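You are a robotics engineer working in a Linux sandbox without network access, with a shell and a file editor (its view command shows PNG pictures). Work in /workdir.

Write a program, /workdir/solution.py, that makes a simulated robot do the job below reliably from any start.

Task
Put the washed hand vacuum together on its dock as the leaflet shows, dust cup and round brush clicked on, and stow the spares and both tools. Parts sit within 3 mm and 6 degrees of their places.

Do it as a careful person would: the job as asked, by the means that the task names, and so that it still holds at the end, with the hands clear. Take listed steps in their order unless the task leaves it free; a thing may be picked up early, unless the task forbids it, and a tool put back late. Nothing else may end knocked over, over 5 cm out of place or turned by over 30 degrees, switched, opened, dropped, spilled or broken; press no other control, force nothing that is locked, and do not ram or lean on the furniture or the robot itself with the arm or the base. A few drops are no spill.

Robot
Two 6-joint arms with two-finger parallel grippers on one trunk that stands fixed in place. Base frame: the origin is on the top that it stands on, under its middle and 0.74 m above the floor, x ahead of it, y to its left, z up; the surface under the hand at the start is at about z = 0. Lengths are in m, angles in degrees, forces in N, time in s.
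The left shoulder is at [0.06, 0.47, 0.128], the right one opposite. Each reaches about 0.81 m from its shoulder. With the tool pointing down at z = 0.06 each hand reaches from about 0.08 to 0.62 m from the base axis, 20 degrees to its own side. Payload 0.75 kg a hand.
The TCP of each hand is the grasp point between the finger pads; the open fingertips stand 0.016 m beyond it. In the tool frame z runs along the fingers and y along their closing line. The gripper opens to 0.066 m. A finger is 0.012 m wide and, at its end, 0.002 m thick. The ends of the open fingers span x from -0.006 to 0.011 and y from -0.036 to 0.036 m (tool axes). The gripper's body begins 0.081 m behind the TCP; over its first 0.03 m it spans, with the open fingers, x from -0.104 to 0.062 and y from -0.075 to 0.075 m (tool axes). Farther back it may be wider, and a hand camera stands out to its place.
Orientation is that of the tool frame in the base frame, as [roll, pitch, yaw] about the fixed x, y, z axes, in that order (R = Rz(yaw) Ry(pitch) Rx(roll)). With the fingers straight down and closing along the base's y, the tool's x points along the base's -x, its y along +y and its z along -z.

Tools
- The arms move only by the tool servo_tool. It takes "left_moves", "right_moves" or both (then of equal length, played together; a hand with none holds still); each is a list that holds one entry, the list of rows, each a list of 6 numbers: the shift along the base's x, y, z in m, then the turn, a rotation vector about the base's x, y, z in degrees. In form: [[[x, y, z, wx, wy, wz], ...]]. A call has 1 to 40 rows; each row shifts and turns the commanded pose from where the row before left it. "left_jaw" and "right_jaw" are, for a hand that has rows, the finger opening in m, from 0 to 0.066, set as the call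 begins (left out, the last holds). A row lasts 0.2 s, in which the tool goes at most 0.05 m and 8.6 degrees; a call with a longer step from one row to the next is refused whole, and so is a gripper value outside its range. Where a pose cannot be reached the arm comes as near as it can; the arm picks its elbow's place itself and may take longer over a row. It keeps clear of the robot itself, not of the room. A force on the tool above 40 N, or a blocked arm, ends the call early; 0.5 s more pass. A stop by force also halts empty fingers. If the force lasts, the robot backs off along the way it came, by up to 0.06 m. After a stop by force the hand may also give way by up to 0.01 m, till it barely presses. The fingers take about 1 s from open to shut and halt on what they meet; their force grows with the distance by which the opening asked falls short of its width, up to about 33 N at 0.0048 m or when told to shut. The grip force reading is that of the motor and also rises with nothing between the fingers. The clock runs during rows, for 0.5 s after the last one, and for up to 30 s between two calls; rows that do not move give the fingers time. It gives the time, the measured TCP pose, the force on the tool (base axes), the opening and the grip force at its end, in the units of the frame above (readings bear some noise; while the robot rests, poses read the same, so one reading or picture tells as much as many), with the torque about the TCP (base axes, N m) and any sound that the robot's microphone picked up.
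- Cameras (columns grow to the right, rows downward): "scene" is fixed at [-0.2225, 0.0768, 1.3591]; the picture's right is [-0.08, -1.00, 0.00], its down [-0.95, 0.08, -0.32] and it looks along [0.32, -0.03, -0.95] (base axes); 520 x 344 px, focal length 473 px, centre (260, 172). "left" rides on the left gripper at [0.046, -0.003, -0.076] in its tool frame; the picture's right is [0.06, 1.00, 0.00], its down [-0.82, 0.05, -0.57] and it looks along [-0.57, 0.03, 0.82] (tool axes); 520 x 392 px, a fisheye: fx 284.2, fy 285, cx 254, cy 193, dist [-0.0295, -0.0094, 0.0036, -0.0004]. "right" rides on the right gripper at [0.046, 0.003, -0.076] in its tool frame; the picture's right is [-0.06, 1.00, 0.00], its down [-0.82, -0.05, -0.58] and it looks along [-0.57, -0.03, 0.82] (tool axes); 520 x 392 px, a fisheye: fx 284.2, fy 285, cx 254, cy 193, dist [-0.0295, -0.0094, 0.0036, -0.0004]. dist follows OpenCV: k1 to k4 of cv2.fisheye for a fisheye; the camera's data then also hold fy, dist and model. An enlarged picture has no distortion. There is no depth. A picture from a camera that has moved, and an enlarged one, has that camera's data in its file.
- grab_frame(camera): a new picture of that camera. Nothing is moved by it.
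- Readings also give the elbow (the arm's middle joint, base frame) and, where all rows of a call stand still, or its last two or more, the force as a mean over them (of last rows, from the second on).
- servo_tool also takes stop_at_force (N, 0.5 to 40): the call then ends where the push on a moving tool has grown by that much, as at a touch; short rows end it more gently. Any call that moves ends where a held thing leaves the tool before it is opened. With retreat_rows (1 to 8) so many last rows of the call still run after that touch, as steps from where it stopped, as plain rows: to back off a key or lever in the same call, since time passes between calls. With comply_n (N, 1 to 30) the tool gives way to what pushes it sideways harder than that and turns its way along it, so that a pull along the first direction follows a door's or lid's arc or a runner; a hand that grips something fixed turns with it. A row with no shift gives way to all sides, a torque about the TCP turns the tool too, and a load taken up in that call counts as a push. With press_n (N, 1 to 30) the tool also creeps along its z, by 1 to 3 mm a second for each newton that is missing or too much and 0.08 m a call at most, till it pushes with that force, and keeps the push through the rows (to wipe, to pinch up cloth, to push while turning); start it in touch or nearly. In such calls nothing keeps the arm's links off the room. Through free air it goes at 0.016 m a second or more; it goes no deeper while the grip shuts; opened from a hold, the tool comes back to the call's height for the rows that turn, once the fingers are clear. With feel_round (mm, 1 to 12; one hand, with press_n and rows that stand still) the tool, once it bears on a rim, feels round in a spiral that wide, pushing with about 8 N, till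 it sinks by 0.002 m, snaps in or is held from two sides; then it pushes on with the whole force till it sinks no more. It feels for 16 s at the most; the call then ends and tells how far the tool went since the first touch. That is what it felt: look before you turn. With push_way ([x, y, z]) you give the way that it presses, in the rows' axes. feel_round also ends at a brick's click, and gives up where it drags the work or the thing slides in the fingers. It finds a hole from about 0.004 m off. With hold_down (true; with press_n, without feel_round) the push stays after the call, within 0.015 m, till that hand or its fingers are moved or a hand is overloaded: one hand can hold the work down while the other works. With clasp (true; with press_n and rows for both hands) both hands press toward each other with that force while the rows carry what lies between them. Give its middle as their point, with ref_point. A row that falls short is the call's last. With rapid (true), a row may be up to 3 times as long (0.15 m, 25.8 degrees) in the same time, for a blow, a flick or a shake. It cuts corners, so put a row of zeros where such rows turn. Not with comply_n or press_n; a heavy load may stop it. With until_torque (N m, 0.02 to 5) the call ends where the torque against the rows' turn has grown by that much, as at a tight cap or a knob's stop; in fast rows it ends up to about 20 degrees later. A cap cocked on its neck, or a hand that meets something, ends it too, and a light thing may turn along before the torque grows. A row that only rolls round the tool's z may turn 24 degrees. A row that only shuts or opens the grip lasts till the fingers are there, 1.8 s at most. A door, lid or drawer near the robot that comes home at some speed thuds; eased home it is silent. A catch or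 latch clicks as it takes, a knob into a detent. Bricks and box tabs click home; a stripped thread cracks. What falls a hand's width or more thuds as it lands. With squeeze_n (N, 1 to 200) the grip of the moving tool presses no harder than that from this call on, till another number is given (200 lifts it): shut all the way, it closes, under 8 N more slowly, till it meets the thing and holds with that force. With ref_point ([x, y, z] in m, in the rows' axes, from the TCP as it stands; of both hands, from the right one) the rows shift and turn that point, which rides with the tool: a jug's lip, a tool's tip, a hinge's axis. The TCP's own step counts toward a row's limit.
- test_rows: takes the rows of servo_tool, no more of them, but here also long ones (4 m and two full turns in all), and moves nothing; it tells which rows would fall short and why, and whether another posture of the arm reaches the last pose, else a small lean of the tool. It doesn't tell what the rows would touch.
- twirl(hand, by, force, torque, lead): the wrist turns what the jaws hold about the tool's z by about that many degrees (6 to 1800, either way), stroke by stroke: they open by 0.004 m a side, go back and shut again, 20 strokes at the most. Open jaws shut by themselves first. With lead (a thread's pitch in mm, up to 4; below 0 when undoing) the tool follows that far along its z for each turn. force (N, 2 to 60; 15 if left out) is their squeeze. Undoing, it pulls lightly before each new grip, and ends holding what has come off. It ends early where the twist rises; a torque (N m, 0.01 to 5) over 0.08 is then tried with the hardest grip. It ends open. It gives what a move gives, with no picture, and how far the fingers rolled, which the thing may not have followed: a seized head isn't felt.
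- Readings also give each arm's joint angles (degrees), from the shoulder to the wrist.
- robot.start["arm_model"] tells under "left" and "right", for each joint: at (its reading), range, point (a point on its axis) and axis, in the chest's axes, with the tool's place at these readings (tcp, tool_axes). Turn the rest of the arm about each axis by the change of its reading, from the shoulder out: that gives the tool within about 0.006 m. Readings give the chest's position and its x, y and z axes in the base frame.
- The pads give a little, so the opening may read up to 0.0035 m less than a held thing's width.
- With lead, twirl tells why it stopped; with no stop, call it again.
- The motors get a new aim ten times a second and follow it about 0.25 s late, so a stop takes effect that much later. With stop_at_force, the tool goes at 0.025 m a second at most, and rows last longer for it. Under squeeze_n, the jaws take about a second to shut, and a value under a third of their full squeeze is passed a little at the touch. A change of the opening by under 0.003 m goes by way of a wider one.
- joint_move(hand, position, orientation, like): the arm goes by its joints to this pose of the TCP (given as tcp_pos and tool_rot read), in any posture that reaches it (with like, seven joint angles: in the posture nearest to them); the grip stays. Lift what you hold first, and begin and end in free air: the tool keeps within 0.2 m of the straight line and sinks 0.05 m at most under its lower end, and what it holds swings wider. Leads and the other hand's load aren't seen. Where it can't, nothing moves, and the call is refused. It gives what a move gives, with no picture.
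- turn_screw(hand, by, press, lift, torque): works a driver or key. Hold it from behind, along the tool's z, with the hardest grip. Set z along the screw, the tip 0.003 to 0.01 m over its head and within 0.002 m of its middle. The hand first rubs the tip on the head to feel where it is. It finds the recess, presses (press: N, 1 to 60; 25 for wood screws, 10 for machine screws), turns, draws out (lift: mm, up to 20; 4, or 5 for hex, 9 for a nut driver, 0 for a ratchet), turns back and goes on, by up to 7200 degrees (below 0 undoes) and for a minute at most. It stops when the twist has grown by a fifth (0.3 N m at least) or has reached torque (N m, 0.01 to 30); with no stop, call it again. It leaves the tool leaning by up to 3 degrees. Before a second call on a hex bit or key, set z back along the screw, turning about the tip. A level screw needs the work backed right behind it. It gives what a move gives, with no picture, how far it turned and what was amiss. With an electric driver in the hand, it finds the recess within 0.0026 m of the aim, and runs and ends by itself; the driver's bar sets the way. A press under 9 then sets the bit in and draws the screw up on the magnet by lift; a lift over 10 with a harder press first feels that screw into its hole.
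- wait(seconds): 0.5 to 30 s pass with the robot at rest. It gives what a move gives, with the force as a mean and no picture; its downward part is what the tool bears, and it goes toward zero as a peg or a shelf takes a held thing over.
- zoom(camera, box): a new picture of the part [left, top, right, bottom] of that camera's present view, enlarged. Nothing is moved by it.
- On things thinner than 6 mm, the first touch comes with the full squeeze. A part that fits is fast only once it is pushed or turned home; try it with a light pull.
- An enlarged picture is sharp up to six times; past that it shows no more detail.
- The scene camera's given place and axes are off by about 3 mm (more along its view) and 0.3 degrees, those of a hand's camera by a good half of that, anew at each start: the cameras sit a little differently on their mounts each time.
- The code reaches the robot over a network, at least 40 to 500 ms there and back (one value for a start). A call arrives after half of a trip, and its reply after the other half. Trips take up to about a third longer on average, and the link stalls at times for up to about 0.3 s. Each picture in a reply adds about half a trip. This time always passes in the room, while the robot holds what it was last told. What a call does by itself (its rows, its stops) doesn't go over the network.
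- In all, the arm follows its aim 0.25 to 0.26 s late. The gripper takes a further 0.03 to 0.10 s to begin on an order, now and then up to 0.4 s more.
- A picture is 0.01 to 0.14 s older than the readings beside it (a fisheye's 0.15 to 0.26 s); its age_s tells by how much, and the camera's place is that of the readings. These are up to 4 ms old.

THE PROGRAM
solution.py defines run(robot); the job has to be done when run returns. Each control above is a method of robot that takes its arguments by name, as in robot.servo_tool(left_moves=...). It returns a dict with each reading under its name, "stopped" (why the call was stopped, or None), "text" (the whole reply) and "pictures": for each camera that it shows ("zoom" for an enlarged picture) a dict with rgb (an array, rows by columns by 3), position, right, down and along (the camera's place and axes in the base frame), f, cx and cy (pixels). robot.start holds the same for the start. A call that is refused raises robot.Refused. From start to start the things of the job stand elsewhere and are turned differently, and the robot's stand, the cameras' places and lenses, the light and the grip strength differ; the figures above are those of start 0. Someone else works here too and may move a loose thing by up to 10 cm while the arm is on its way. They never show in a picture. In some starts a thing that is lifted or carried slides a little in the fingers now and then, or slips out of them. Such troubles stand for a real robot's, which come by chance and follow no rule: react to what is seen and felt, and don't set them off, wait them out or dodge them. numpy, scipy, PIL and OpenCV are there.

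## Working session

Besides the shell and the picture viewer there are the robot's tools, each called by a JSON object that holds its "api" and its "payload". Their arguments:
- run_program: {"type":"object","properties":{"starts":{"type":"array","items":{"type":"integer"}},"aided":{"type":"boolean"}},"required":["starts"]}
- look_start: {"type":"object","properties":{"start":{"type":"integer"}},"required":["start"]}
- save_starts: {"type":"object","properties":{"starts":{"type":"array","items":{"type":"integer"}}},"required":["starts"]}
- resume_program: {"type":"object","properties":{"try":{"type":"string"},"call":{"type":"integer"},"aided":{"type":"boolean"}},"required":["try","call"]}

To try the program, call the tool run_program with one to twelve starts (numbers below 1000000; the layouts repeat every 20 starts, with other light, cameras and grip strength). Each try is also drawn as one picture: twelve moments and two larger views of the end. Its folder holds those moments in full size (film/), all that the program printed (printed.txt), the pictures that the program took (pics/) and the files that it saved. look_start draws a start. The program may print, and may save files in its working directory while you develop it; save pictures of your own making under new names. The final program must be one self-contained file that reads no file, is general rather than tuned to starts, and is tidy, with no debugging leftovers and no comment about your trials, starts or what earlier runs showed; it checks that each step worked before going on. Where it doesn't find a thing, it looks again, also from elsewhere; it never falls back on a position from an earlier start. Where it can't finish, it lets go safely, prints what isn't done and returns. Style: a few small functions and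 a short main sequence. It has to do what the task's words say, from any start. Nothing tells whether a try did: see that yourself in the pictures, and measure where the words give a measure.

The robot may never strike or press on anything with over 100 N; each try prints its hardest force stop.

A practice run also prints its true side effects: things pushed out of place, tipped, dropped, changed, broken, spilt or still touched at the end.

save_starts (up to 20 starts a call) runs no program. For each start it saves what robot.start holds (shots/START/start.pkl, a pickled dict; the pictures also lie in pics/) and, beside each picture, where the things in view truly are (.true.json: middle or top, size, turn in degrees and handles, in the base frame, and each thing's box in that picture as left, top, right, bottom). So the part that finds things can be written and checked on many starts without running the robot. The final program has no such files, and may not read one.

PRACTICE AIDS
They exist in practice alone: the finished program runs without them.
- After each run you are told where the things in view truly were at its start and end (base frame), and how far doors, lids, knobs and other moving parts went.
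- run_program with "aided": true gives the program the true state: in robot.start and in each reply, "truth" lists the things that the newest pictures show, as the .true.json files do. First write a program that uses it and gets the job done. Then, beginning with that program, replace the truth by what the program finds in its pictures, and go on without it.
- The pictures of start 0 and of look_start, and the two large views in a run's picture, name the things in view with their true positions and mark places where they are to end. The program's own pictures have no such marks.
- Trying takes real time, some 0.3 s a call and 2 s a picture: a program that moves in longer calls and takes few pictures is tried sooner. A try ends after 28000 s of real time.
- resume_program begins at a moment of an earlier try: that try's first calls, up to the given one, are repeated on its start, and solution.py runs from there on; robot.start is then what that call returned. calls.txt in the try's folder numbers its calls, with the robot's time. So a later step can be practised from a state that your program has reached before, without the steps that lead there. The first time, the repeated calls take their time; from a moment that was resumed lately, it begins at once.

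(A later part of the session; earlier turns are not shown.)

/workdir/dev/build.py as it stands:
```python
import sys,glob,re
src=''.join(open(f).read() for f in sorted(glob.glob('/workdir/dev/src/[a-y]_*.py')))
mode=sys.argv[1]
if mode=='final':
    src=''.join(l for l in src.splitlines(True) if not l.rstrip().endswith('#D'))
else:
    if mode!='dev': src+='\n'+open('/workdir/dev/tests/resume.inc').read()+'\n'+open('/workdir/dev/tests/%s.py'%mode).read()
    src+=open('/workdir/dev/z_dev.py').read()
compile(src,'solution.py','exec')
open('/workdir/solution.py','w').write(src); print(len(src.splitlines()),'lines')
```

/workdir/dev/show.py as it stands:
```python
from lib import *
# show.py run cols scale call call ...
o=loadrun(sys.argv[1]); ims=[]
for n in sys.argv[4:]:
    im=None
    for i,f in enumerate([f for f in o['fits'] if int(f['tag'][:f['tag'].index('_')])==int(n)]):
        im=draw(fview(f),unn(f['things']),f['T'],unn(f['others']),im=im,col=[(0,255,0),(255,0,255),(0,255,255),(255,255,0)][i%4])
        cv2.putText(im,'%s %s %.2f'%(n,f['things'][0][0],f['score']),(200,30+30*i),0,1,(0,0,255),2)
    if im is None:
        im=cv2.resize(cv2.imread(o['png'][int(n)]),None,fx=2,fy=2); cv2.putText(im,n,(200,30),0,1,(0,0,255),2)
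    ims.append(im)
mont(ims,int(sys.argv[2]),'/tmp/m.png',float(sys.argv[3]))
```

View /tmp/m.png

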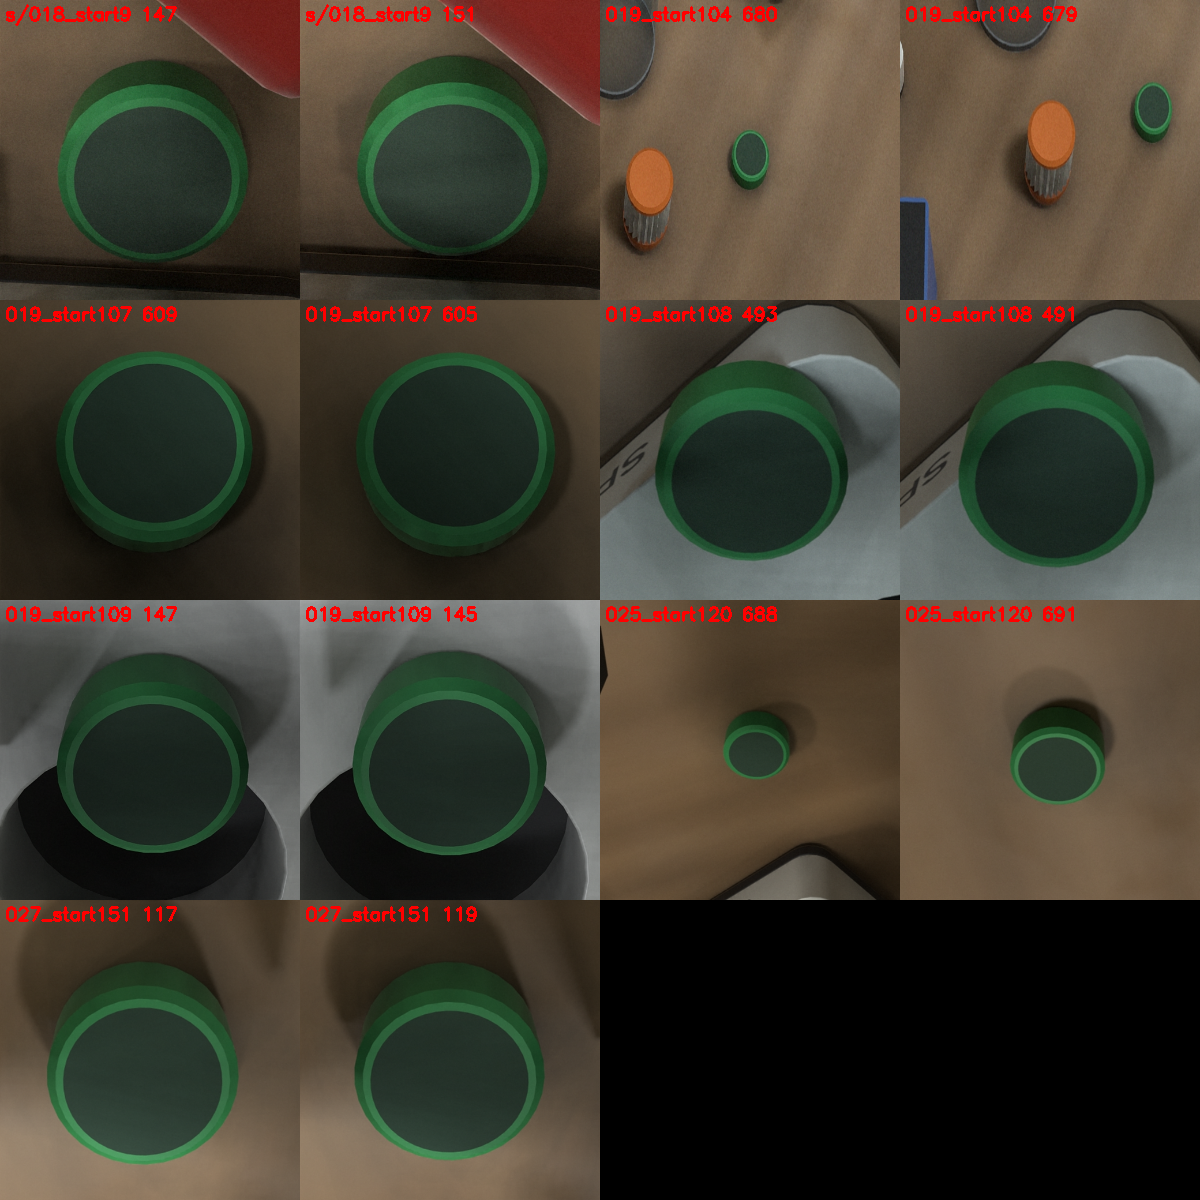

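```bash
cd /workdir/dev; python3 build.py final; grep -nE 'log\(|tru\(|dd\(|sd\(|\.force|\.tag|#D' ../solution.py; python3 -m pyflakes ../solution.py 2>&1 | head; awk 'length>120' ../solution.py | wc -l; cat tests/drops.py; cat drops.py
```

```text
1862 lines
1171:        tone = np.log((view.tone - 25) * self.gain.astype(np.float32) + 0.15) @ TO_TONE
python3.13: No module named pyflakes
1
def run(robot):
    world = World(robot); attempt(world, survey)
    rng = np.random.default_rng(int(abs(robot.start['left_tcp_pos'][0]*1e4+robot.start['right_tcp_pos'][1]*1e4))+SEED)
    def drop(world):
        part, stop, first, last = plan_move(world, [t for t in world.things if t.kind == step.kind], step)
        if first is None or part.doubtful: return
        take(world, part, first); arm = first.arm
        goal = (world.goal(step) if stop is None else stop) @ last.pose @ inv(first.pose)
        path = find_way(world, arm, holding_at(arm, goal, (step.rims[0] - step.home + 30) * MM))
        k = max(2, int(len(path) * rng.uniform(0.2, 0.9)))
        arm.follow(path[:k], 35 * MM); arm.unload(); arm.free_height = 0
        log('DROP', part.kind, part.T[:3, 3] / MM)
        world.lose(part)
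        arm.follow(path[k-1:k+8], 20 * MM, free=False, **{arm.name + '_jaw': min(OPEN, arm.opening + 8 * MM)})
        robot.wait(seconds=2)
    for i in rng.permutation([0, 1, 2, 3, 4, 5, 6, 8, 9]):
        step = STEPS[i]; world.next_step = lambda: step
        if not world.one(step.kind): continue
        attempt(world, drop); n0 = _S.n
        for r in range(8):
            if attempt(world, survey) and attempt(world, clear_hands):
                if r == 0: log('FELL', tru(step.kind))
                parts = [t for t in world.things if t.kind == step.kind and t.doubtful]
                if not parts and (r > 0 or not any(t.kind == step.kind for t in world.lost)): break
                if parts:
                    attempt(world, lambda w: sort_out(w, parts[0], step))
                    if not parts[0].doubtful: break
        world.look()
        log('RESULT', step.kind, 'rounds', r + 1, 'calls', _S.n - n0, 'doubtful', [t.kind for t in world.things if t.doubtful], 'lost', [t.kind for t in world.lost], tru(step.kind))
        world.lost = []
SEED = 0
import sys,glob,re
for d in sorted(glob.glob('/workdir/runs/%03d_start*'%int(sys.argv[1]))):
    print('==',d.split('start')[1],end=' ')
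    n0=None;fell='?';tr=0
    for l in open(d+'/log.txt'):
        w=l.split()
        if len(w)<4: continue
        if w[2]=='=====': n0=w[0];fell='?';tr=0
        if w[2]=='TROUBLE': tr+=1
        if w[2]=='FELL': fell='/'.join(re.findall(r'tilt (\d+)',l))
        if w[2]=='RESULT':
            t=re.findall(r'tilt (\d+)',l); bad=any(int(x)>3 for x in t) or not t
            if bad or tr or int(w[5])>1: print('%s%s@%s(%s>%s r%s t%d)'%('!' if bad else '',w[3][:4],n0,fell,'/'.join(t),w[5],tr),end=' ')
            else: print('%s:%s'%(w[3][:3],fell),end=' ')
    print()
```

{"api": "run_program", "payload": {"starts": [174,175,176,177,178,179,188,189,180,181,182,183]}}

```text
start 174: the program ran to its end; ended at 1078 s after 692 calls; force stops 0; side effects: none; picture: runs/040_start174/film.png
truly, at the start (base frame, m): charging dock middle [0.314, -0.01, 0.026], turned -89.0 degrees; motor unit middle [0.327, 0.21, 0.067], turned 145.0 degrees; pleated filter middle [0.184, 0.426, 0.028], turned -39.0 degrees; mesh guard middle [0.14, 0.048, 0.026], turned -107.0 degrees; spare battery middle [0.42, -0.042, 0.031], turned -46.0 degrees; pleated filter middle [0.114, 0.114, 0.028], turned -19.0 degrees; crevice tool middle [0.53, -0.233, 0.058], turned 13.0 degrees; upholstery tool middle [0.233, -0.255, 0.03], turned 0.0 degrees; dust cup middle [0.287, 0.332, 0.053], turned 130.0 degrees; round dusting brush middle [0.415, -0.19, 0.028], turned 93.0 degrees; leaflet middle [0.572, 0.029, 0.133], turned -92.0 degrees
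truly, at the end (base frame, m): charging dock middle [0.314, -0.01, 0.026], turned -89.0 degrees; motor unit middle [0.313, -0.01, 0.075], turned 131.0 degrees; scent disc middle [0.316, 0.058, 0.02], turned 49.0 degrees; pleated filter middle [0.184, 0.426, 0.028], turned -39.0 degrees; mesh guard middle [0.14, 0.048, 0.026], turned -107.0 degrees; spare battery middle [0.42, -0.042, 0.031], turned -46.0 degrees; pleated filter middle [0.114, 0.114, 0.028], turned -19.0 degrees; crevice tool middle [0.53, -0.233, 0.058], turned 13.0 degrees; upholstery tool middle [0.233, -0.255, 0.03], turned 0.0 degrees; dust cup middle [0.287, 0.332, 0.053], turned 130.0 degrees; round dusting brush middle [0.415, -0.19, 0.028], turned 93.0 degrees
Setback: the disc slipped out of the fingers.
Setback: the disc is out of reach.
Setback: the disc is not where it seemed to be.
Setback: the disc is not where it seemed to be.
Setback: the scent disc is not to be seen.
Setback: the disc is not where it seemed to be.
Setback: the scent disc is not to be seen.
Setback: the disc is not where it seemed to be.
Setback: the scent disc is not to be seen.
Setback: the disc is not where it seemed to be.
Setback: the scent disc is not to be seen.
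Setback: the disc is not where it seemed to be.
Setback: the scent disc is not to be seen.
Setback: the disc is not where it seemed to be.
Not done: scent disc, filter, mesh guard, dust cup, round brush, spare battery, spare filter, crevice tool, upholstery tool

start 175: the program ran to its end; ended at 1325 s after 909 calls; force stops 0; side effects: none; picture: runs/040_start175/film.png
truly, at the start (base frame, m): charging dock middle [0.375, -0.017, 0.026], turned -93.0 degrees; motor unit middle [0.212, 0.258, 0.067], turned 112.0 degrees; scent disc middle [0.243, -0.027, 0.006], turned 152.0 degrees; pleated filter middle [0.522, 0.27, 0.028], turned -27.0 degrees; mesh guard middle [0.306, 0.208, 0.026], turned -53.0 degrees; spare battery middle [0.53, -0.353, 0.031], turned 21.0 degrees; pleated filter middle [0.158, -0.058, 0.028], turned -116.0 degrees; crevice tool middle [0.493, 0.035, 0.058], turned 78.0 degrees; upholstery tool middle [0.482, -0.088, 0.03], turned 39.0 degrees; dust cup middle [0.388, 0.322, 0.053], turned -73.0 degrees; round dusting brush middle [0.49, -0.255, 0.028], turned 60.0 degrees; leaflet middle [0.633, -0.01, 0.133], turned -90.0 degrees
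truly, at the end (base frame, m): charging dock middle [0.375, -0.017, 0.026], turned -93.0 degrees; motor unit middle [0.376, -0.018, 0.075], turned 104.0 degrees; pleated filter middle [0.381, 0.104, 0.036], turned -47.0 degrees; mesh guard middle [0.376, -0.018, 0.167], turned -128.0 degrees; spare battery middle [0.379, 0.048, 0.039], turned 88.0 degrees; crevice tool middle [0.372, -0.08, 0.09], turned 88.0 degrees; upholstery tool middle [0.37, -0.133, 0.062], turned 87.0 degrees; dust cup middle [0.376, -0.018, 0.186], turned -154.0 degrees; round dusting brush middle [0.376, -0.018, 0.247], turned 129.0 degrees
A joint popped; the dust cup has clicked on again.
A joint popped; nothing clicked when pressed.
A joint popped; the dust cup has clicked on again.
A joint popped; nothing clicked when pressed.
A joint popped; the dust cup has clicked on again.
The hand vacuum is together on its dock, and the spares and tools are stowed.

start 176: the program ran to its end; ended at 1064 s after 689 calls; force stops 0; side effects: none; picture: runs/040_start176/film.png
truly, at the start (base frame, m): charging dock middle [0.382, 0.113, 0.026], turned -102.0 degrees; motor unit middle [0.379, 0.445, 0.067], turned 125.0 degrees; scent disc middle [0.261, -0.193, 0.006], turned 11.0 degrees; pleated filter middle [0.141, 0.26, 0.028], turned 171.0 degrees; mesh guard middle [0.055, 0.251, 0.026], turned 153.0 degrees; spare battery middle [0.211, -0.234, 0.031], turned 92.0 degrees; pleated filter middle [0.225, 0.099, 0.028], turned -148.0 degrees; crevice tool middle [0.233, -0.117, 0.058], turned 134.0 degrees; upholstery tool middle [0.348, -0.229, 0.03], turned 90.0 degrees; dust cup middle [0.308, 0.326, 0.053], turned 92.0 degrees; round dusting brush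 middle [0.194, 0.034, 0.028], turned 115.0 degrees; leaflet middle [0.583, 0.04, 0.133], turned -90.0 degrees
truly, at the end (base frame, m): charging dock middle [0.382, 0.113, 0.026], turned -102.0 degrees; motor unit middle [0.383, 0.112, 0.075], turned 82.0 degrees; pleated filter middle [0.409, 0.232, 0.036], turned -169.0 degrees; mesh guard middle [0.383, 0.113, 0.167], turned -163.0 degrees; spare battery middle [0.395, 0.177, 0.039], turned 77.0 degrees; crevice tool middle [0.369, 0.051, 0.09], turned 78.0 degrees; upholstery tool middle [0.358, -0.001, 0.062], turned 78.0 degrees; dust cup middle [0.383, 0.112, 0.186], turned 78.0 degrees; round dusting brush middle [0.383, 0.112, 0.247], turned 162.0 degrees
The hand vacuum is together on its dock, and the spares and tools are stowed.

start 177: the program ran to its end; ended at 909 s after 663 calls; force stops 0; side effects: none; picture: runs/040_start177/film.png
truly, at the start (base frame, m): charging dock middle [0.3, 0.096, 0.026], turned -92.0 degrees; motor unit middle [0.408, 0.128, 0.067], turned 81.0 degrees; scent disc middle [0.161, 0.007, 0.006], turned 118.0 degrees; pleated filter middle [0.304, 0.352, 0.028], turned 58.0 degrees; mesh guard middle [0.269, -0.111, 0.026], turned 117.0 degrees; spare battery middle [0.405, -0.107, 0.031], turned -158.0 degrees; pleated filter middle [0.16, 0.063, 0.028], turned 123.0 degrees; crevice tool middle [0.358, -0.162, 0.058], turned 81.0 degrees; upholstery tool middle [0.384, -0.261, 0.03], turned -171.0 degrees; dust cup middle [0.237, 0.419, 0.053], turned 172.0 degrees; round dusting brush middle [0.127, 0.209, 0.028], turned -112.0 degrees; leaflet middle [0.557, 0.107, 0.133], turned -91.0 degrees
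truly, at the end (base frame, m): charging dock middle [0.301, 0.095, 0.026], turned -92.0 degrees; motor unit middle [0.301, 0.095, 0.075], turned 67.0 degrees; pleated filter middle [0.305, 0.217, 0.036], turned 39.0 degrees; mesh guard middle [0.301, 0.096, 0.167], turned 17.0 degrees; spare battery middle [0.303, 0.162, 0.039], turned -92.0 degrees; crevice tool middle [0.299, 0.032, 0.09], turned 88.0 degrees; upholstery tool middle [0.297, -0.02, 0.062], turned -92.0 degrees; dust cup middle [0.301, 0.095, 0.186], turned 125.0 degrees; round dusting brush middle [0.301, 0.095, 0.247], turned -73.0 degrees
Setback: the guard is not where it was.
The hand vacuum is together on its dock, and the spares and tools are stowed.

start 178: the program ran to its end; ended at 910 s after 608 calls; force stops 0; side effects: none; picture: runs/040_start178/film.png
truly, at the start (base frame, m): charging dock middle [0.385, 0.028, 0.026], turned -79.0 degrees; motor unit middle [0.307, 0.24, 0.067], turned -93.0 degrees; scent disc middle [0.196, -0.053, 0.006], turned 37.0 degrees; pleated filter middle [0.242, 0.303, 0.028], turned -60.0 degrees; mesh guard middle [0.239, 0.011, 0.026], turned -165.0 degrees; spare battery middle [0.097, -0.055, 0.031], turned -57.0 degrees; pleated filter middle [0.399, 0.249, 0.028], turned 55.0 degrees; crevice tool middle [0.232, -0.13, 0.058], turned -141.0 degrees; upholstery tool middle [0.342, -0.234, 0.03], turned 78.0 degrees; dust cup middle [0.121, 0.156, 0.053], turned 91.0 degrees; round dusting brush middle [0.201, 0.097, 0.028], turned 15.0 degrees; leaflet middle [0.586, 0.042, 0.133], turned -90.0 degrees
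truly, at the end (base frame, m): charging dock middle [0.385, 0.028, 0.026], turned -79.0 degrees; motor unit middle [0.385, 0.027, 0.075], turned -97.0 degrees; pleated filter middle [0.362, 0.147, 0.036], turned -47.0 degrees; mesh guard middle [0.386, 0.028, 0.167], turned -143.0 degrees; spare battery middle [0.373, 0.092, 0.039], turned -79.0 degrees; crevice tool middle [0.398, -0.035, 0.09], turned -79.0 degrees; upholstery tool middle [0.408, -0.086, 0.062], turned 100.0 degrees; dust cup middle [0.385, 0.027, 0.186], turned 151.0 degrees; round dusting brush middle [0.385, 0.027, 0.247], turned 87.0 degrees
The hand vacuum is together on its dock, and the spares and tools are stowed.

start 179: the program ran to its end; ended at 911 s after 653 calls; force stops 0; side effects: none; picture: runs/040_start179/film.png
truly, at the start (base frame, m): charging dock middle [0.37, -0.015, 0.026], turned -91.0 degrees; motor unit middle [0.18, 0.154, 0.067], turned -60.0 degrees; scent disc middle [0.263, -0.051, 0.006], turned -82.0 degrees; pleated filter middle [0.507, 0.292, 0.028], turned -164.0 degrees; mesh guard middle [0.177, 0.267, 0.026], turned 92.0 degrees; spare battery middle [0.47, -0.232, 0.031], turned -95.0 degrees; pleated filter middle [0.302, 0.224, 0.028], turned 36.0 degrees; crevice tool middle [0.199, -0.242, 0.058], turned 154.0 degrees; upholstery tool middle [0.489, -0.362, 0.03], turned 3.0 degrees; dust cup middle [0.474, 0.219, 0.053], turned 89.0 degrees; round dusting brush middle [0.15, 0.033, 0.028], turned 70.0 degrees; leaflet middle [0.624, -0.012, 0.133], turned -92.0 degrees
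truly, at the end (base frame, m): charging dock middle [0.37, -0.015, 0.026], turned -91.0 degrees; motor unit middle [0.37, -0.016, 0.075], turned -48.0 degrees; mesh guard middle [0.37, -0.017, 0.167], turned -17.0 degrees; spare battery middle [0.371, 0.05, 0.039], turned -92.0 degrees; pleated filter middle [0.373, 0.106, 0.036], turned 5.0 degrees; crevice tool middle [0.368, -0.08, 0.09], turned -91.0 degrees; upholstery tool middle [0.367, -0.132, 0.062], turned 88.0 degrees; dust cup middle [0.37, -0.016, 0.186], turned 25.0 degrees; round dusting brush middle [0.37, -0.016, 0.247], turned 78.0 degrees
Setback: the disc is not where it was.
The hand vacuum is together on its dock, and the spares and tools are stowed.

start 188: the program ran to its end; ended at 1017 s after 618 calls; force stops 0; side effects: none; picture: runs/040_start188/film.png
truly, at the start (base frame, m): charging dock middle [0.425, -0.053, 0.026], turned -90.0 degrees; motor unit middle [0.169, 0.091, 0.067], turned -46.0 degrees; scent disc middle [0.401, 0.264, 0.006], turned -60.0 degrees; pleated filter middle [0.557, 0.302, 0.028], turned -68.0 degrees; mesh guard middle [0.088, -0.127, 0.026], turned 123.0 degrees; spare battery middle [0.14, -0.278, 0.031], turned 20.0 degrees; pleated filter middle [0.29, 0.178, 0.028], turned -108.0 degrees; crevice tool middle [0.398, -0.362, 0.058], turned -92.0 degrees; upholstery tool middle [0.335, -0.385, 0.03], turned 73.0 degrees; dust cup middle [0.213, 0.2, 0.053], turned 114.0 degrees; round dusting brush middle [0.286, -0.119, 0.028], turned 48.0 degrees; leaflet middle [0.621, -0.036, 0.133], turned -87.0 degrees
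truly, at the end (base frame, m): charging dock middle [0.425, -0.053, 0.026], turned -90.0 degrees; motor unit middle [0.425, -0.053, 0.075], turned -75.0 degrees; mesh guard middle [0.426, -0.051, 0.167], turned 114.0 degrees; spare battery middle [0.425, 0.013, 0.039], turned -91.0 degrees; pleated filter middle [0.426, 0.068, 0.036], turned -66.0 degrees; crevice tool middle [0.425, -0.116, 0.09], turned -90.0 degrees; upholstery tool middle [0.425, -0.168, 0.062], turned 90.0 degrees; dust cup middle [0.425, -0.053, 0.186], turned 81.0 degrees; round dusting brush middle [0.425, -0.053, 0.247], turned 154.0 degrees
The hand vacuum is together on its dock, and the spares and tools are stowed.

start 189: the program ran to its end; ended at 949 s after 593 calls; force stops 0; side effects: none; picture: runs/040_start189/film.png
truly, at the start (base frame, m): charging dock middle [0.239, 0.045, 0.026], turned 90.0 degrees; motor unit middle [0.308, 0.426, 0.067], turned 111.0 degrees; scent disc middle [0.15, 0.254, 0.006], turned -129.0 degrees; pleated filter middle [0.234, 0.33, 0.028], turned 14.0 degrees; mesh guard middle [0.088, 0.243, 0.026], turned 12.0 degrees; spare battery middle [0.116, 0.162, 0.031], turned 56.0 degrees; pleated filter middle [0.355, 0.244, 0.028], turned 124.0 degrees; crevice tool middle [0.356, -0.002, 0.058], turned -96.0 degrees; upholstery tool middle [0.088, 0.02, 0.03], turned 41.0 degrees; dust cup middle [0.007, 0.251, 0.053], turned -29.0 degrees; round dusting brush middle [0.298, -0.18, 0.028], turned 172.0 degrees; leaflet middle [0.52, 0.12, 0.133], turned -92.0 degrees
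truly, at the end (base frame, m): charging dock middle [0.239, 0.045, 0.026], turned 90.0 degrees; motor unit middle [0.239, 0.045, 0.075], turned 55.0 degrees; pleated filter middle [0.24, -0.076, 0.036], turned 11.0 degrees; mesh guard middle [0.239, 0.044, 0.167], turned 95.0 degrees; spare battery middle [0.24, -0.02, 0.039], turned 90.0 degrees; crevice tool middle [0.239, 0.108, 0.09], turned -89.0 degrees; upholstery tool middle [0.239, 0.16, 0.062], turned 90.0 degrees; dust cup middle [0.239, 0.045, 0.186], turned 16.0 degrees; round dusting brush middle [0.239, 0.045, 0.247], turned -117.0 degrees
The hand vacuum is together on its dock, and the spares and tools are stowed.

start 180: the program ran to its end; ended at 877 s after 634 calls; force stops 0; side effects: none; picture: runs/040_start180/film.png
truly, at the start (base frame, m): charging dock middle [0.348, 0.055, 0.026], turned -70.0 degrees; motor unit middle [0.271, 0.321, 0.067], turned -169.0 degrees; scent disc middle [0.177, 0.055, 0.006], turned 124.0 degrees; pleated filter middle [0.192, 0.304, 0.028], turned 110.0 degrees; mesh guard middle [0.512, -0.278, 0.026], turned 123.0 degrees; spare battery middle [0.135, -0.169, 0.031], turned -19.0 degrees; pleated filter middle [0.128, 0.228, 0.028], turned 161.0 degrees; crevice tool middle [0.308, -0.173, 0.058], turned 11.0 degrees; upholstery tool middle [0.463, -0.209, 0.03], turned -88.0 degrees; dust cup middle [0.098, 0.034, 0.053], turned -85.0 degrees; round dusting brush middle [0.221, -0.228, 0.028], turned -166.0 degrees; leaflet middle [0.583, 0.04, 0.133], turned -90.0 degrees
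truly, at the end (base frame, m): charging dock middle [0.348, 0.054, 0.026], turned -71.0 degrees; motor unit middle [0.349, 0.054, 0.075], turned 162.0 degrees; pleated filter middle [0.308, 0.169, 0.036], turned 128.0 degrees; mesh guard middle [0.348, 0.055, 0.167], turned 129.0 degrees; spare battery middle [0.327, 0.116, 0.039], turned -71.0 degrees; crevice tool middle [0.369, -0.006, 0.09], turned 110.0 degrees; upholstery tool middle [0.387, -0.054, 0.062], turned -71.0 degrees; dust cup middle [0.349, 0.054, 0.186], turned -67.0 degrees; round dusting brush middle [0.349, 0.054, 0.247], turned 123.0 degrees
The hand vacuum is together on its dock, and the spares and tools are stowed.

start 181: the program ran to its end; ended at 754 s after 601 calls; force stops 0; side effects: none; picture: runs/040_start181/film.png
truly, at the start (base frame, m): charging dock middle [0.33, 0.05, 0.026], turned -86.0 degrees; motor unit middle [0.186, 0.061, 0.067], turned -115.0 degrees; scent disc middle [0.178, -0.065, 0.006], turned -32.0 degrees; pleated filter middle [0.139, 0.244, 0.028], turned 131.0 degrees; mesh guard middle [0.305, -0.255, 0.026], turned 91.0 degrees; spare battery middle [0.34, -0.166, 0.031], turned 76.0 degrees; pleated filter middle [0.308, 0.364, 0.028], turned -179.0 degrees; crevice tool middle [0.108, 0.022, 0.058], turned 103.0 degrees; upholstery tool middle [0.426, -0.334, 0.03], turned -113.0 degrees; dust cup middle [0.488, 0.221, 0.053], turned 102.0 degrees; round dusting brush middle [0.147, -0.207, 0.028], turned 42.0 degrees; leaflet middle [0.546, -0.066, 0.133], turned -83.0 degrees
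truly, at the end (base frame, m): charging dock middle [0.33, 0.05, 0.026], turned -86.0 degrees; motor unit middle [0.33, 0.049, 0.075], turned -95.0 degrees; pleated filter middle [0.322, 0.171, 0.036], turned 147.0 degrees; mesh guard middle [0.33, 0.048, 0.167], turned 89.0 degrees; spare battery middle [0.326, 0.116, 0.039], turned 95.0 degrees; crevice tool middle [0.335, -0.013, 0.09], turned 94.0 degrees; upholstery tool middle [0.339, -0.065, 0.062], turned -86.0 degrees; dust cup middle [0.33, 0.049, 0.186], turned 94.0 degrees; round dusting brush middle [0.33, 0.049, 0.247], turned 76.0 degrees
Setback: the disc is not home yet.
The hand vacuum is together on its dock, and the spares and tools are stowed.

start 182: the program ran to its end; ended at 783 s after 611 calls; force stops 0; side effects: none; picture: runs/040_start182/film.png
truly, at the start (base frame, m): charging dock middle [0.352, 0.112, 0.026], turned -87.0 degrees; motor unit middle [0.218, 0.276, 0.067], turned 2.0 degrees; scent disc middle [0.378, -0.139, 0.006], turned 21.0 degrees; pleated filter middle [0.375, 0.309, 0.028], turned -118.0 degrees; mesh guard middle [0.225, 0.182, 0.026], turned 108.0 degrees; spare battery middle [0.241, 0.102, 0.031], turned 34.0 degrees; pleated filter middle [0.472, 0.191, 0.028], turned 76.0 degrees; crevice tool middle [0.129, -0.019, 0.058], turned -68.0 degrees; upholstery tool middle [0.253, -0.004, 0.03], turned 0.0 degrees; dust cup middle [0.503, 0.443, 0.053], turned 11.0 degrees; round dusting brush middle [0.454, -0.211, 0.028], turned -12.0 degrees; leaflet middle [0.618, 0.103, 0.133], turned -89.0 degrees
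truly, at the end (base frame, m): charging dock middle [0.352, 0.112, 0.026], turned -87.0 degrees; motor unit middle [0.353, 0.111, 0.075], turned -9.0 degrees; pleated filter middle [0.347, 0.233, 0.036], turned -131.0 degrees; mesh guard middle [0.354, 0.112, 0.167], turned 124.0 degrees; spare battery middle [0.35, 0.177, 0.039], turned -87.0 degrees; crevice tool middle [0.356, 0.048, 0.09], turned -87.0 degrees; upholstery tool middle [0.358, -0.004, 0.062], turned 93.0 degrees; dust cup middle [0.353, 0.111, 0.186], turned -30.0 degrees; round dusting brush middle [0.353, 0.111, 0.247], turned 80.0 degrees
The hand vacuum is together on its dock, and the spares and tools are stowed.

start 183: the program ran to its end; ended at 768 s after 564 calls; force stops 0; side effects: none; picture: runs/040_start183/film.png
truly, at the start (base frame, m): charging dock middle [0.334, -0.06, 0.026], turned -90.0 degrees; motor unit middle [0.366, 0.159, 0.067], turned -124.0 degrees; scent disc middle [0.445, 0.13, 0.006], turned -98.0 degrees; pleated filter middle [0.225, 0.034, 0.028], turned 153.0 degrees; mesh guard middle [0.432, -0.283, 0.026], turned -143.0 degrees; spare battery middle [0.156, 0.049, 0.031], turned 25.0 degrees; pleated filter middle [0.35, 0.348, 0.028], turned -63.0 degrees; crevice tool middle [0.295, -0.368, 0.058], turned 112.0 degrees; upholstery tool middle [0.157, -0.255, 0.03], turned -141.0 degrees; dust cup middle [0.192, 0.203, 0.053], turned -158.0 degrees; round dusting brush middle [0.441, 0.012, 0.028], turned -174.0 degrees; leaflet middle [0.583, -0.06, 0.133], turned -90.0 degrees
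truly, at the end (base frame, m): charging dock middle [0.334, -0.06, 0.026], turned -90.0 degrees; motor unit middle [0.335, -0.06, 0.075], turned -136.0 degrees; mesh guard middle [0.335, -0.059, 0.167], turned -99.0 degrees; spare battery middle [0.335, 0.005, 0.039], turned 90.0 degrees; pleated filter middle [0.334, 0.061, 0.036], turned -138.0 degrees; crevice tool middle [0.334, -0.124, 0.09], turned -90.0 degrees; upholstery tool middle [0.334, -0.176, 0.062], turned -90.0 degrees; dust cup middle [0.335, -0.06, 0.186], turned -169.0 degrees; round dusting brush middle [0.335, -0.06, 0.247], turned -160.0 degrees
The hand vacuum is together on its dock, and the spares and tools are stowed.
```

```bash
cd /workdir/dev; cp ../solution.py /tmp/final_ctx9a.py; python3 build.py dev
```

```text
1944 lines
```

{"api": "run_program", "payload": {"starts": [174,175], "aided": true}}

```text
start 174: the program ran to its end; ended at 1108 s after 793 calls; force stops 0; side effects: none; picture: runs/041_start174/film.png
truly, at the start (base frame, m): charging dock middle [0.314, -0.01, 0.026], turned -89.0 degrees; motor unit middle [0.327, 0.21, 0.067], turned 145.0 degrees; pleated filter middle [0.184, 0.426, 0.028], turned -39.0 degrees; mesh guard middle [0.14, 0.048, 0.026], turned -107.0 degrees; spare battery middle [0.42, -0.042, 0.031], turned -46.0 degrees; pleated filter middle [0.114, 0.114, 0.028], turned -19.0 degrees; crevice tool middle [0.53, -0.233, 0.058], turned 13.0 degrees; upholstery tool middle [0.233, -0.255, 0.03], turned 0.0 degrees; dust cup middle [0.287, 0.332, 0.053], turned 130.0 degrees; round dusting brush middle [0.415, -0.19, 0.028], turned 93.0 degrees; leaflet middle [0.572, 0.029, 0.133], turned -92.0 degrees
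truly, at the end (base frame, m): charging dock middle [0.314, -0.01, 0.026], turned -89.0 degrees; motor unit middle [0.314, -0.009, 0.075], turned 131.0 degrees; pleated filter middle [0.312, 0.111, 0.036], turned -128.0 degrees; mesh guard middle [0.314, -0.009, 0.167], turned -140.0 degrees; spare battery middle [0.313, 0.056, 0.039], turned -89.0 degrees; crevice tool middle [0.314, -0.074, 0.09], turned 91.0 degrees; upholstery tool middle [0.315, -0.126, 0.062], turned 91.0 degrees; dust cup middle [0.314, -0.009, 0.186], turned 84.0 degrees; round dusting brush middle [0.314, -0.009, 0.247], turned 78.0 degrees
Setback: the filter does not go in.
The hand vacuum is together on its dock, and the spares and tools are stowed.
calls 793 sim 1105 real 1173 cpu 114

start 175: the program ran to its end; ended at 977 s after 668 calls; force stops 0; side effects: none; picture: runs/041_start175/film.png
truly, at the start (base frame, m): charging dock middle [0.375, -0.017, 0.026], turned -93.0 degrees; motor unit middle [0.212, 0.258, 0.067], turned 112.0 degrees; scent disc middle [0.243, -0.027, 0.006], turned 152.0 degrees; pleated filter middle [0.522, 0.27, 0.028], turned -27.0 degrees; mesh guard middle [0.306, 0.208, 0.026], turned -53.0 degrees; spare battery middle [0.53, -0.353, 0.031], turned 21.0 degrees; pleated filter middle [0.158, -0.058, 0.028], turned -116.0 degrees; crevice tool middle [0.493, 0.035, 0.058], turned 78.0 degrees; upholstery tool middle [0.482, -0.088, 0.03], turned 39.0 degrees; dust cup middle [0.388, 0.322, 0.053], turned -73.0 degrees; round dusting brush middle [0.49, -0.255, 0.028], turned 60.0 degrees; leaflet middle [0.633, -0.01, 0.133], turned -90.0 degrees
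truly, at the end (base frame, m): charging dock middle [0.375, -0.017, 0.026], turned -93.0 degrees; motor unit middle [0.376, -0.017, 0.075], turned 107.0 degrees; pleated filter middle [0.381, 0.104, 0.036], turned -45.0 degrees; mesh guard middle [0.376, -0.017, 0.167], turned -119.0 degrees; spare battery middle [0.378, 0.049, 0.039], turned 87.0 degrees; crevice tool middle [0.373, -0.08, 0.09], turned 88.0 degrees; upholstery tool middle [0.37, -0.134, 0.062], turned 88.0 degrees; dust cup middle [0.376, -0.017, 0.186], turned -149.0 degrees; round dusting brush middle [0.376, -0.017, 0.247], turned 132.0 degrees
A joint popped; the dust cup has clicked on again.
The hand vacuum is together on its dock, and the spares and tools are stowed.
calls 668 sim 974 real 1004 cpu 113
```

```bash
cd /workdir/dev; ls -la ../runs/040_start175; sed -n '395,400p' ../runs/040_start175/calls.txt; n=$(grep 'heard.*pop' /workdir/runs/041_start175/log.txt | cut -d' ' -f1); ./lg 41:175 $((n-12)) $((n+45)) . 'follow| way |appraise|place|check'
```

```text
total 1400
drwxr-xr-x   4 agent agent    4096 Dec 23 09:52 .
drwxr-xr-x 157 agent agent    4096 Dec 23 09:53 ..
-rw-r--r--   1 agent agent   19608 Jan  1  1970 calls.txt
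drwxr-xr-x   2 agent agent    4096 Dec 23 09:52 film
-rw-r--r--   1 agent agent 1269811 Jan  1  1970 film.png
drwxr-xr-x   2 agent agent   28672 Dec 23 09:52 pics
-rw-r--r--   1 agent agent     323 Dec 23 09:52 printed.txt
-rw-r--r--   1 agent agent   89403 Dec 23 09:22 solution.py
395 552.9 s servo_tool
396 554.4 s servo_tool
397 555.6 s servo_tool
398 557.1 s servo_tool
399 559.1 s servo_tool
400 560.4 s servo_tool
337 grip 0.74 145 [0.05 0.6 -0.1 -0.0 0.1 0.1]
337 sight right cup 0.41 90 [-0.59 -0.6 0.9 -0.0 -0.0 -0.1]
338 sight left cup 0.60 119 [-0.32 -0.1 -0.1 -0.0 0.0 -0.0]
338 watch 0.80 143 [-0.15 -1.4 0.6 0.5 0.3 -0.6] ray [0.5 -0.7 -0.2]
338 watch 0.80 143 [-0.12 -1.5 0.6 0.5 0.4 -1.1] ray [0.5 -0.7 -0.2]
338 over [-0.69 0.49 28.1 0.3 0.2 0.0] brush xyz [375, -17, 275] yaw 132.0 tilt 0 foot 247
341 lined [0.28 0.02 23.4 0.0 -0.0 -0.0]
342 down 19.43 [-0.51 0.3 19.1 0.0 0.2 -0.1] [7.9 10. 7.2]
343 down 15.43 [0.27 -0.4 15.2 -0.1 0.1 -0.0] [7.9 10.3 6.1]
344 down 11.43 [0.62 -0.3 12.4 -0.0 -0.0 -0.1] [8.2 11.4 5.7]
345 down 7.49 [0.11 -0.5 7.4 -0.1 0.0 0.0] [7.9 10.3 4.5]
346 down 3.49 [-0.62 0.1 3.7 0.1 0.0 0.0] [6. 10.7 3.9]
347 down -0.51 [-0.09 0.4 0.9 0.1 0.0 0.1] [7.1 9.6 6.2]
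348 down -4.04 [-0.06 0.2 0.7 0.5 -0.2 0.0] [6.5 10. 7.2]
349 SOUND heard snap, pop
349 down -3.25 [-0.12 0.0 -0.3 0.3 -0.2 -0.0] [-1.3 -2.1 4.1]
350 opened [0.39 -0.25 -4.6 -0.6 0.2 -0.0]
361 press_home cup 0.66 left 50.00
363 sight left cup 0.57 76 [1.17 -0.4 -0.4 0.1 -0.1 -0.2]
365 at [-14.51 7.11 30.9 0.1 -0.1 -0.0] cup xyz [376, -17, 186] yaw -149.0 tilt 0 foot 133
366 sight left cup 0.54 121 [-0.07 -0.0 0.2 -0.2 -0.5 0.0]
367 at [-6.01 1.42 10.6 -0.3 -0.0 -0.2] cup xyz [376, -17, 186] yaw -149.0 tilt 0 foot 133
368 sight left cup 0.46 213 [-0.14 0.5 -0.2 0.1 0.2 0.0]
370 at [0.2 -0.19 0.94 -0.1 -0.1 0.1] cup xyz [376, -17, 186] yaw -149.0 tilt 0 foot 133
371 sight left cup 0.49 223 [0.04 -0.0 0.1 0.0 0.1 0.0]
371 at [0.04 -0.07 0.7 -0.1 -0.2 0.1] cup xyz [376, -17, 186] yaw -149.0 tilt 0 foot 133
372 closed 53.40 [0.12 -0.0 0.9 -0.1 -0.1 0.2] [-2.3 5. -0.5]
373 SOUND heard snap
373 down -4.00 [2.73 -1.3 0.5 -0.4 -0.8 -0.0] [-0.2 -2.7 8.4]
374 opened [-0.72 -0.48 -2.9 0.1 0.3 0.1]
384 ===== battery 24.52 right 0.04 70.00
384 staged 4.77 right 0.03 20.0 [0.1 -0.1 0.]
387 sight right battery 0.86 140 [-1.06 -0.7 -5.2 -0.0 0.5 0.7]
388 at [-5.53 -2.68 32.6 0.0 0.3 0.2] battery xyz [530, -353, 31] yaw 21.0 tilt 0 foot 0
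389 sight right battery 0.81 142 [-0.83 -0.1 0.0 0.0 0.1 0.1]
390 at [-2.46 -0.86 11.2 0.1 0.1 0.0] battery xyz [530, -353, 31] yaw 21.0 tilt 0 foot 0
391 sight right battery 0.69 142 [-0.88 0.1 0.4 0.0 -0.0 0.1]
392 at [-0.64 -0.32 -0.2 0.0 -0.1 0.3] battery xyz [530, -353, 31] yaw 21.0 tilt 0 foot 0
393 sight right battery 0.68 143 [-0.14 -0.0 0.0 0.0 -0.0 0.0]
393 at [-0.46 -0.24 -0.2 0.0 -0.1 0.2] battery xyz [530, -353, 31] yaw 21.0 tilt 0 foot 0
394 closed 29.30 [-0.89 -0.3 -1.2 -0. -0.0 0.3] [1.2 -0.6 4.7]
```

```bash
cd /workdir/dev; n=$(grep 'TROUBLE' /workdir/runs/041_start174/log.txt | cut -d' ' -f1); echo $n; ./lg 41:174 $((n-190)) $((n+5)) '====|over|in\?|END|TROUB|lined|WIDE|lifted'
```

```text
593
415 lifted 29.30 [0.35 0.4 -0.1 0.1 -0.2 0.0] battery xyz [191, -183, 71] yaw -91.0 tilt 0 foot 40
427 over [-1.29 0.09 32.2 -0.0 -0.1 -0.9] battery xyz [312, 57, 71] yaw -89.0 tilt 0 foot 40
430 lined [0.37 -0.11 25.9 -0.1 -0.0 0.1]
440 in? [0.78 -1.84 -0.2 -0.4 -0.1 0.0] [-1. 4.2 11.8] battery xyz [313, 55, 39] yaw -89.0 tilt 0 foot 8
445 END [1.12 -0.62 -0.2 -1.0 0.4 179.5] True battery xyz [313, 56, 39] yaw -89.0 tilt 0 foot 8
454 ===== filter 3.26 left 0.03 10.00
467 lifted 26.90 [-8.72 0.5 0.9 -0.5 -8.9 0.9] filter xyz [186, 426, 68] yaw -39.0 tilt 1 foot 41
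473 WIDE
479 over [5.78 1.4 27.63 -2.0 -0.0 -2.7] filter xyz [311, 110, 66] yaw 56.0 tilt 3 foot 38
483 over [1.01 -0.46 30.4 -1.1 0.3 -0.6] filter xyz [307, 108, 69] yaw 59.0 tilt 2 foot 41
488 lined [1.14 -0.16 27.6 -0.0 -0.3 -0.0]
494 over [-1.03 -0.91 20.6 -0.8 0.7 -0.8] filter xyz [305, 108, 60] yaw 59.0 tilt 2 foot 31
502 lined [0.78 -2.4 20.23 -0.5 -0.1 0.2]
506 in? [-0.9 -3.43 21.23 -1.0 1.1 0.6] [0.6 0.3 12.4] filter xyz [306, 106, 59] yaw 59.0 tilt 2 foot 31
510 over [-1.38 0.45 32.1 -0.5 0.4 -0.7] filter xyz [306, 110, 70] yaw 58.0 tilt 1 foot 42
515 lined [-0.75 0.72 26.1 0.1 0.1 -0.1]
519 over [0.31 -1.78 21.6 -1.1 0.4 -0.5] filter xyz [308, 108, 59] yaw 59.0 tilt 2 foot 31
527 lined [2. -0.98 20.51 -0.8 -0.3 0.2]
531 in? [1.77 -2.34 20.6 -2.7 0.9 -0.6] [3.7 -2. 17.2] filter xyz [309, 108, 59] yaw 58.0 tilt 5 foot 30
535 over [0.84 1.16 32.6 -1.4 0.5 0.8] filter xyz [307, 110, 71] yaw 58.0 tilt 3 foot 43
539 over [2.02 -1.17 29.9 -0.4 0.8 -0.9] filter xyz [307, 107, 69] yaw 57.0 tilt 2 foot 41
542 over [-0.01 0.52 28.6 -0.1 0.1 0.0] filter xyz [304, 108, 68] yaw 58.0 tilt 1 foot 40
546 lined [1. -0.6 27.22 -0.11 -0.3 -0.1]
550 over [0.17 -0.91 19.8 -0.7 0.2 -0.6] filter xyz [304, 106, 60] yaw 57.0 tilt 2 foot 32
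558 lined [0.99 -2.03 19.5 -0.5 -0.2 0.2]
562 in? [0.59 -2.13 19.9 -1.3 0.3 -0.1] [3.1 -3.9 16.9] filter xyz [305, 106, 60] yaw 58.0 tilt 2 foot 31
566 over [0.63 0.5 31.31 -0.4 0.6 0.0] filter xyz [304, 107, 71] yaw 57.0 tilt 2 foot 43
574 lined [-0.73 0.45 24.6 0.2 0.2 0.0]
578 over [-0.02 -0.28 19.7 -1.2 0.7 -0.6] filter xyz [304, 107, 60] yaw 57.0 tilt 3 foot 31
581 over [-0.26 -0.39 19.8 -0.1 0.1 -0.6] filter xyz [304, 107, 60] yaw 57.0 tilt 1 foot 32
589 lined [0.61 -1.31 19.7 -0.2 -0.1 0.2]
593 in? [-0.06 -2.31 20.1 -0.7 0.1 -0.2] [0.6 -2.1 15.3] filter xyz [304, 105, 60] yaw 58.0 tilt 2 foot 31
593 TROUBLE the filter does not go in
```

```bash
cd /workdir/dev; ./lg 41:174 454 484 . ' way |appraise|place|check'; python3 show.py 41:174 3 0.5 457 459 461 463 467 482
```

```text
454 ===== filter 3.26 left 0.03 10.00
456 follow 9 [-1.68 -3.55 2.1 -0.0 0.1 -0.0] [0.0 0.4 -0.0 0.2 -0.3 0.1] [-1. 1.]
457 sight left filter 0.89 106 [-0.92 -1.0 2.0 -0.7 -1.3 -0.6]
458 follow 2 [-0.3 -0.83 2.37 -0.0 0.1 -0.2] [0.1 0.5 0.0 0.3 -0.5 0.1] [-1. 1.]
458 at [1.89 -2.36 37.5 -0.1 -0.0 -0.2] filter xyz [184, 426, 28] yaw -39.0 tilt 0 foot 0
459 sight left filter 0.80 117 [1.05 -0.2 -0.4 -0.1 -0.7 -0.0]
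460 follow 2 [-0.57 1.25 0.3 -0.0 0.2 0.0] [0.0 0.5 0.0 0.3 -0.6 -0.] [1. 1.]
460 at [-0.22 0.78 12.5 -0.1 -0.0 -0.0] filter xyz [184, 426, 28] yaw -39.0 tilt 0 foot 0
461 sight left filter 0.62 117 [-0.86 0.1 1.0 0.3 1.0 -0.6]
462 follow 1 [-1.95 1.47 0.2 -0.0 -0.0 0.1] [-0.0 0.7 -0.0 0.3 -0.6 -0.0] [1. 1.]
463 follow 1 [-0.09 0.27 0.7 -0.0 -0.0 -0.2] [-0.1 0.8 -0.0 0.3 -0.7 -0.1] [1. -1.]
463 at [-0.11 0.29 0.7 -0.0 -0. -0.2] filter xyz [184, 426, 28] yaw -39.0 tilt 0 foot 0
464 sight left filter 0.64 117 [0.03 -0.2 0.1 0.1 0.0 -0.2]
464 at [-0.19 0.63 0.6 -0.1 -0.0 -0.0] filter xyz [184, 426, 28] yaw -39.0 tilt 0 foot 0
465 closed 26.90 [0.91 0.6 0.9 -0.0 -0.2 -0.1] [-4.2 2.2 -0.2]
466 follow 6 [0.48 0.26 0.4 -0.1 -0.2 -0.] [-0.1 0.8 -0.0 0.3 -0.7 -0.1] [-1. -1.]
467 grip 0.90 85 [8.52 -3.5 -1.4 -4.5 -7.9 -1.2]
467 lifted 26.90 [-8.72 0.5 0.9 -0.5 -8.9 0.9] filter xyz [186, 426, 68] yaw -39.0 tilt 1 foot 41
468 follow 14 [-1.33 -0.32 -5.7 0.6 -0.4 0.0] [0.0 0.8 -0.2 0.0 -0.4 -0.0] [1. -1.]
469 sight left dock 0.69 171 [0.35 2.0 -2.0 0.8 0.6 0.4]
469 viewpoint (-30, 0, 0.04, 0) 0.80 0.80
470 follow 22 [-0.6 1.24 0.22 -0. -0.3 -0.0] [-0.4 1.0 0.0 -0.2 0.0 -0.8] [1. -1.]
471 sight right dock 0.69 565 [1.15 -0.2 -0.0 -0.0 -0.4 -0.1]
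472 grip 0.88 88 [0.11 -0.0 0.7 -0.0 0.4 -0.1]
472 sight left dock 0.89 77 [-0.04 0.4 0.2 -0.0 -0.0 -0.0]
473 sight right dock 0.84 109 [-0.32 0.1 0.1 0.0 0.0 -0.0]
473 watch 0.41 122 [4.23 -2.0 0.6 -5.3 0.3 -0.4] ray [0.7 0.5 -0.3]
473 watch 0.80 129 [-1.92 -7.5 1.9 -8.9 3.8 -0.1] ray [0.7 0.5 -0.3]
473 WIDE
474 follow 2 [-0.38 -1.75 -3.2 0.3 -0.4 0.3] [0.1 0.7 -0.2 -0.1 -0.2 0.2] [1. -1.]
475 follow 1 [-0.46 -0.08 -1.7 0.4 0. 0.1] [0.2 0.6 -0.2 -0.2 -0.2 0.3] [-1. 1.]
476 follow 1 [1.56 -0.77 2.0 -0.1 -0.5 -0.0] [0.2 0.6 -0.1 -0.2 -0.2 0.4] [0.5 1.]
477 follow 1 [0.87 -0.56 -1.7 0.1 -0.0 -0.0] [0.2 0.5 -0.1 -0.3 -0.2 0.4] [1. 1.]
478 grip 0.95 74 [0.3 0.2 -1.01 0.3 -0.5 0.0]
478 sight left dock 0.61 62 [2.36 -4.1 0.0 -0.3 0.5 2.1]
479 sight right dock 0.77 82 [-0.03 -0.1 0.0 0.0 -0.0 -0.0]
479 watch 0.73 142 [-3.57 -7.0 0.1 -3.6 2.2 -0.0] ray [0.7 0.5 -0.4]
479 watch 0.74 142 [-3.7 -7.19 0.2 -3.7 2.2 0.2] ray [0.7 0.5 -0.4]
479 over [5.78 1.4 27.63 -2.0 -0.0 -2.7] filter xyz [311, 110, 66] yaw 56.0 tilt 3 foot 38
480 follow 1 [0.08 -1.3 -0.33 0.0 -0.1 0.0] [0.2 0.5 -0.0 -0.3 -0.1 0.5] [-0.1 -1.]
481 follow 1 [0.45 0.36 -0.6 0.2 -0.1 0.2] [0.2 0.5 -0.0 -0.4 -0.1 0.6] [-1. 1.]
482 grip 0.94 74 [0.15 0.2 0.1 0.0 -0.3 -0.0]
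482 sight left dock 0.52 58 [1.29 -1.0 0.3 -0.1 -0.0 0.4]
483 sight right dock 0.80 84 [0. -0.05 -0.0 -0.0 -0. -0.0]
483 watch 0.77 141 [-5.09 -6.8 3.1 -2.7 1.4 -0.6] ray [0.7 0.5 -0.4]
483 watch 0.77 141 [-5.2 -6.89 3.1 -2.8 1.4 -1.0] ray [0.7 0.5 -0.4]
483 over [1.01 -0.46 30.4 -1.1 0.3 -0.6] filter xyz [307, 108, 69] yaw 59.0 tilt 2 foot 41
484 follow 1 [0.79 -0.1 -0.24 -0.0 -0.0 -0.0] [0.2 0.4 -0.0 -0.4 -0.1 0.5] [1. -1.]Traceback (most recent call last):
  File "/workdir/dev/show.py", line 10, in <module>
    im=cv2.resize(cv2.imread(o['png'][int(n)]),None,fx=2,fy=2); cv2.putText(im,n,(200,30),0,1,(0,0,255),2)
                             ~~~~~~~~^^^^^^^^
KeyError: 463
```

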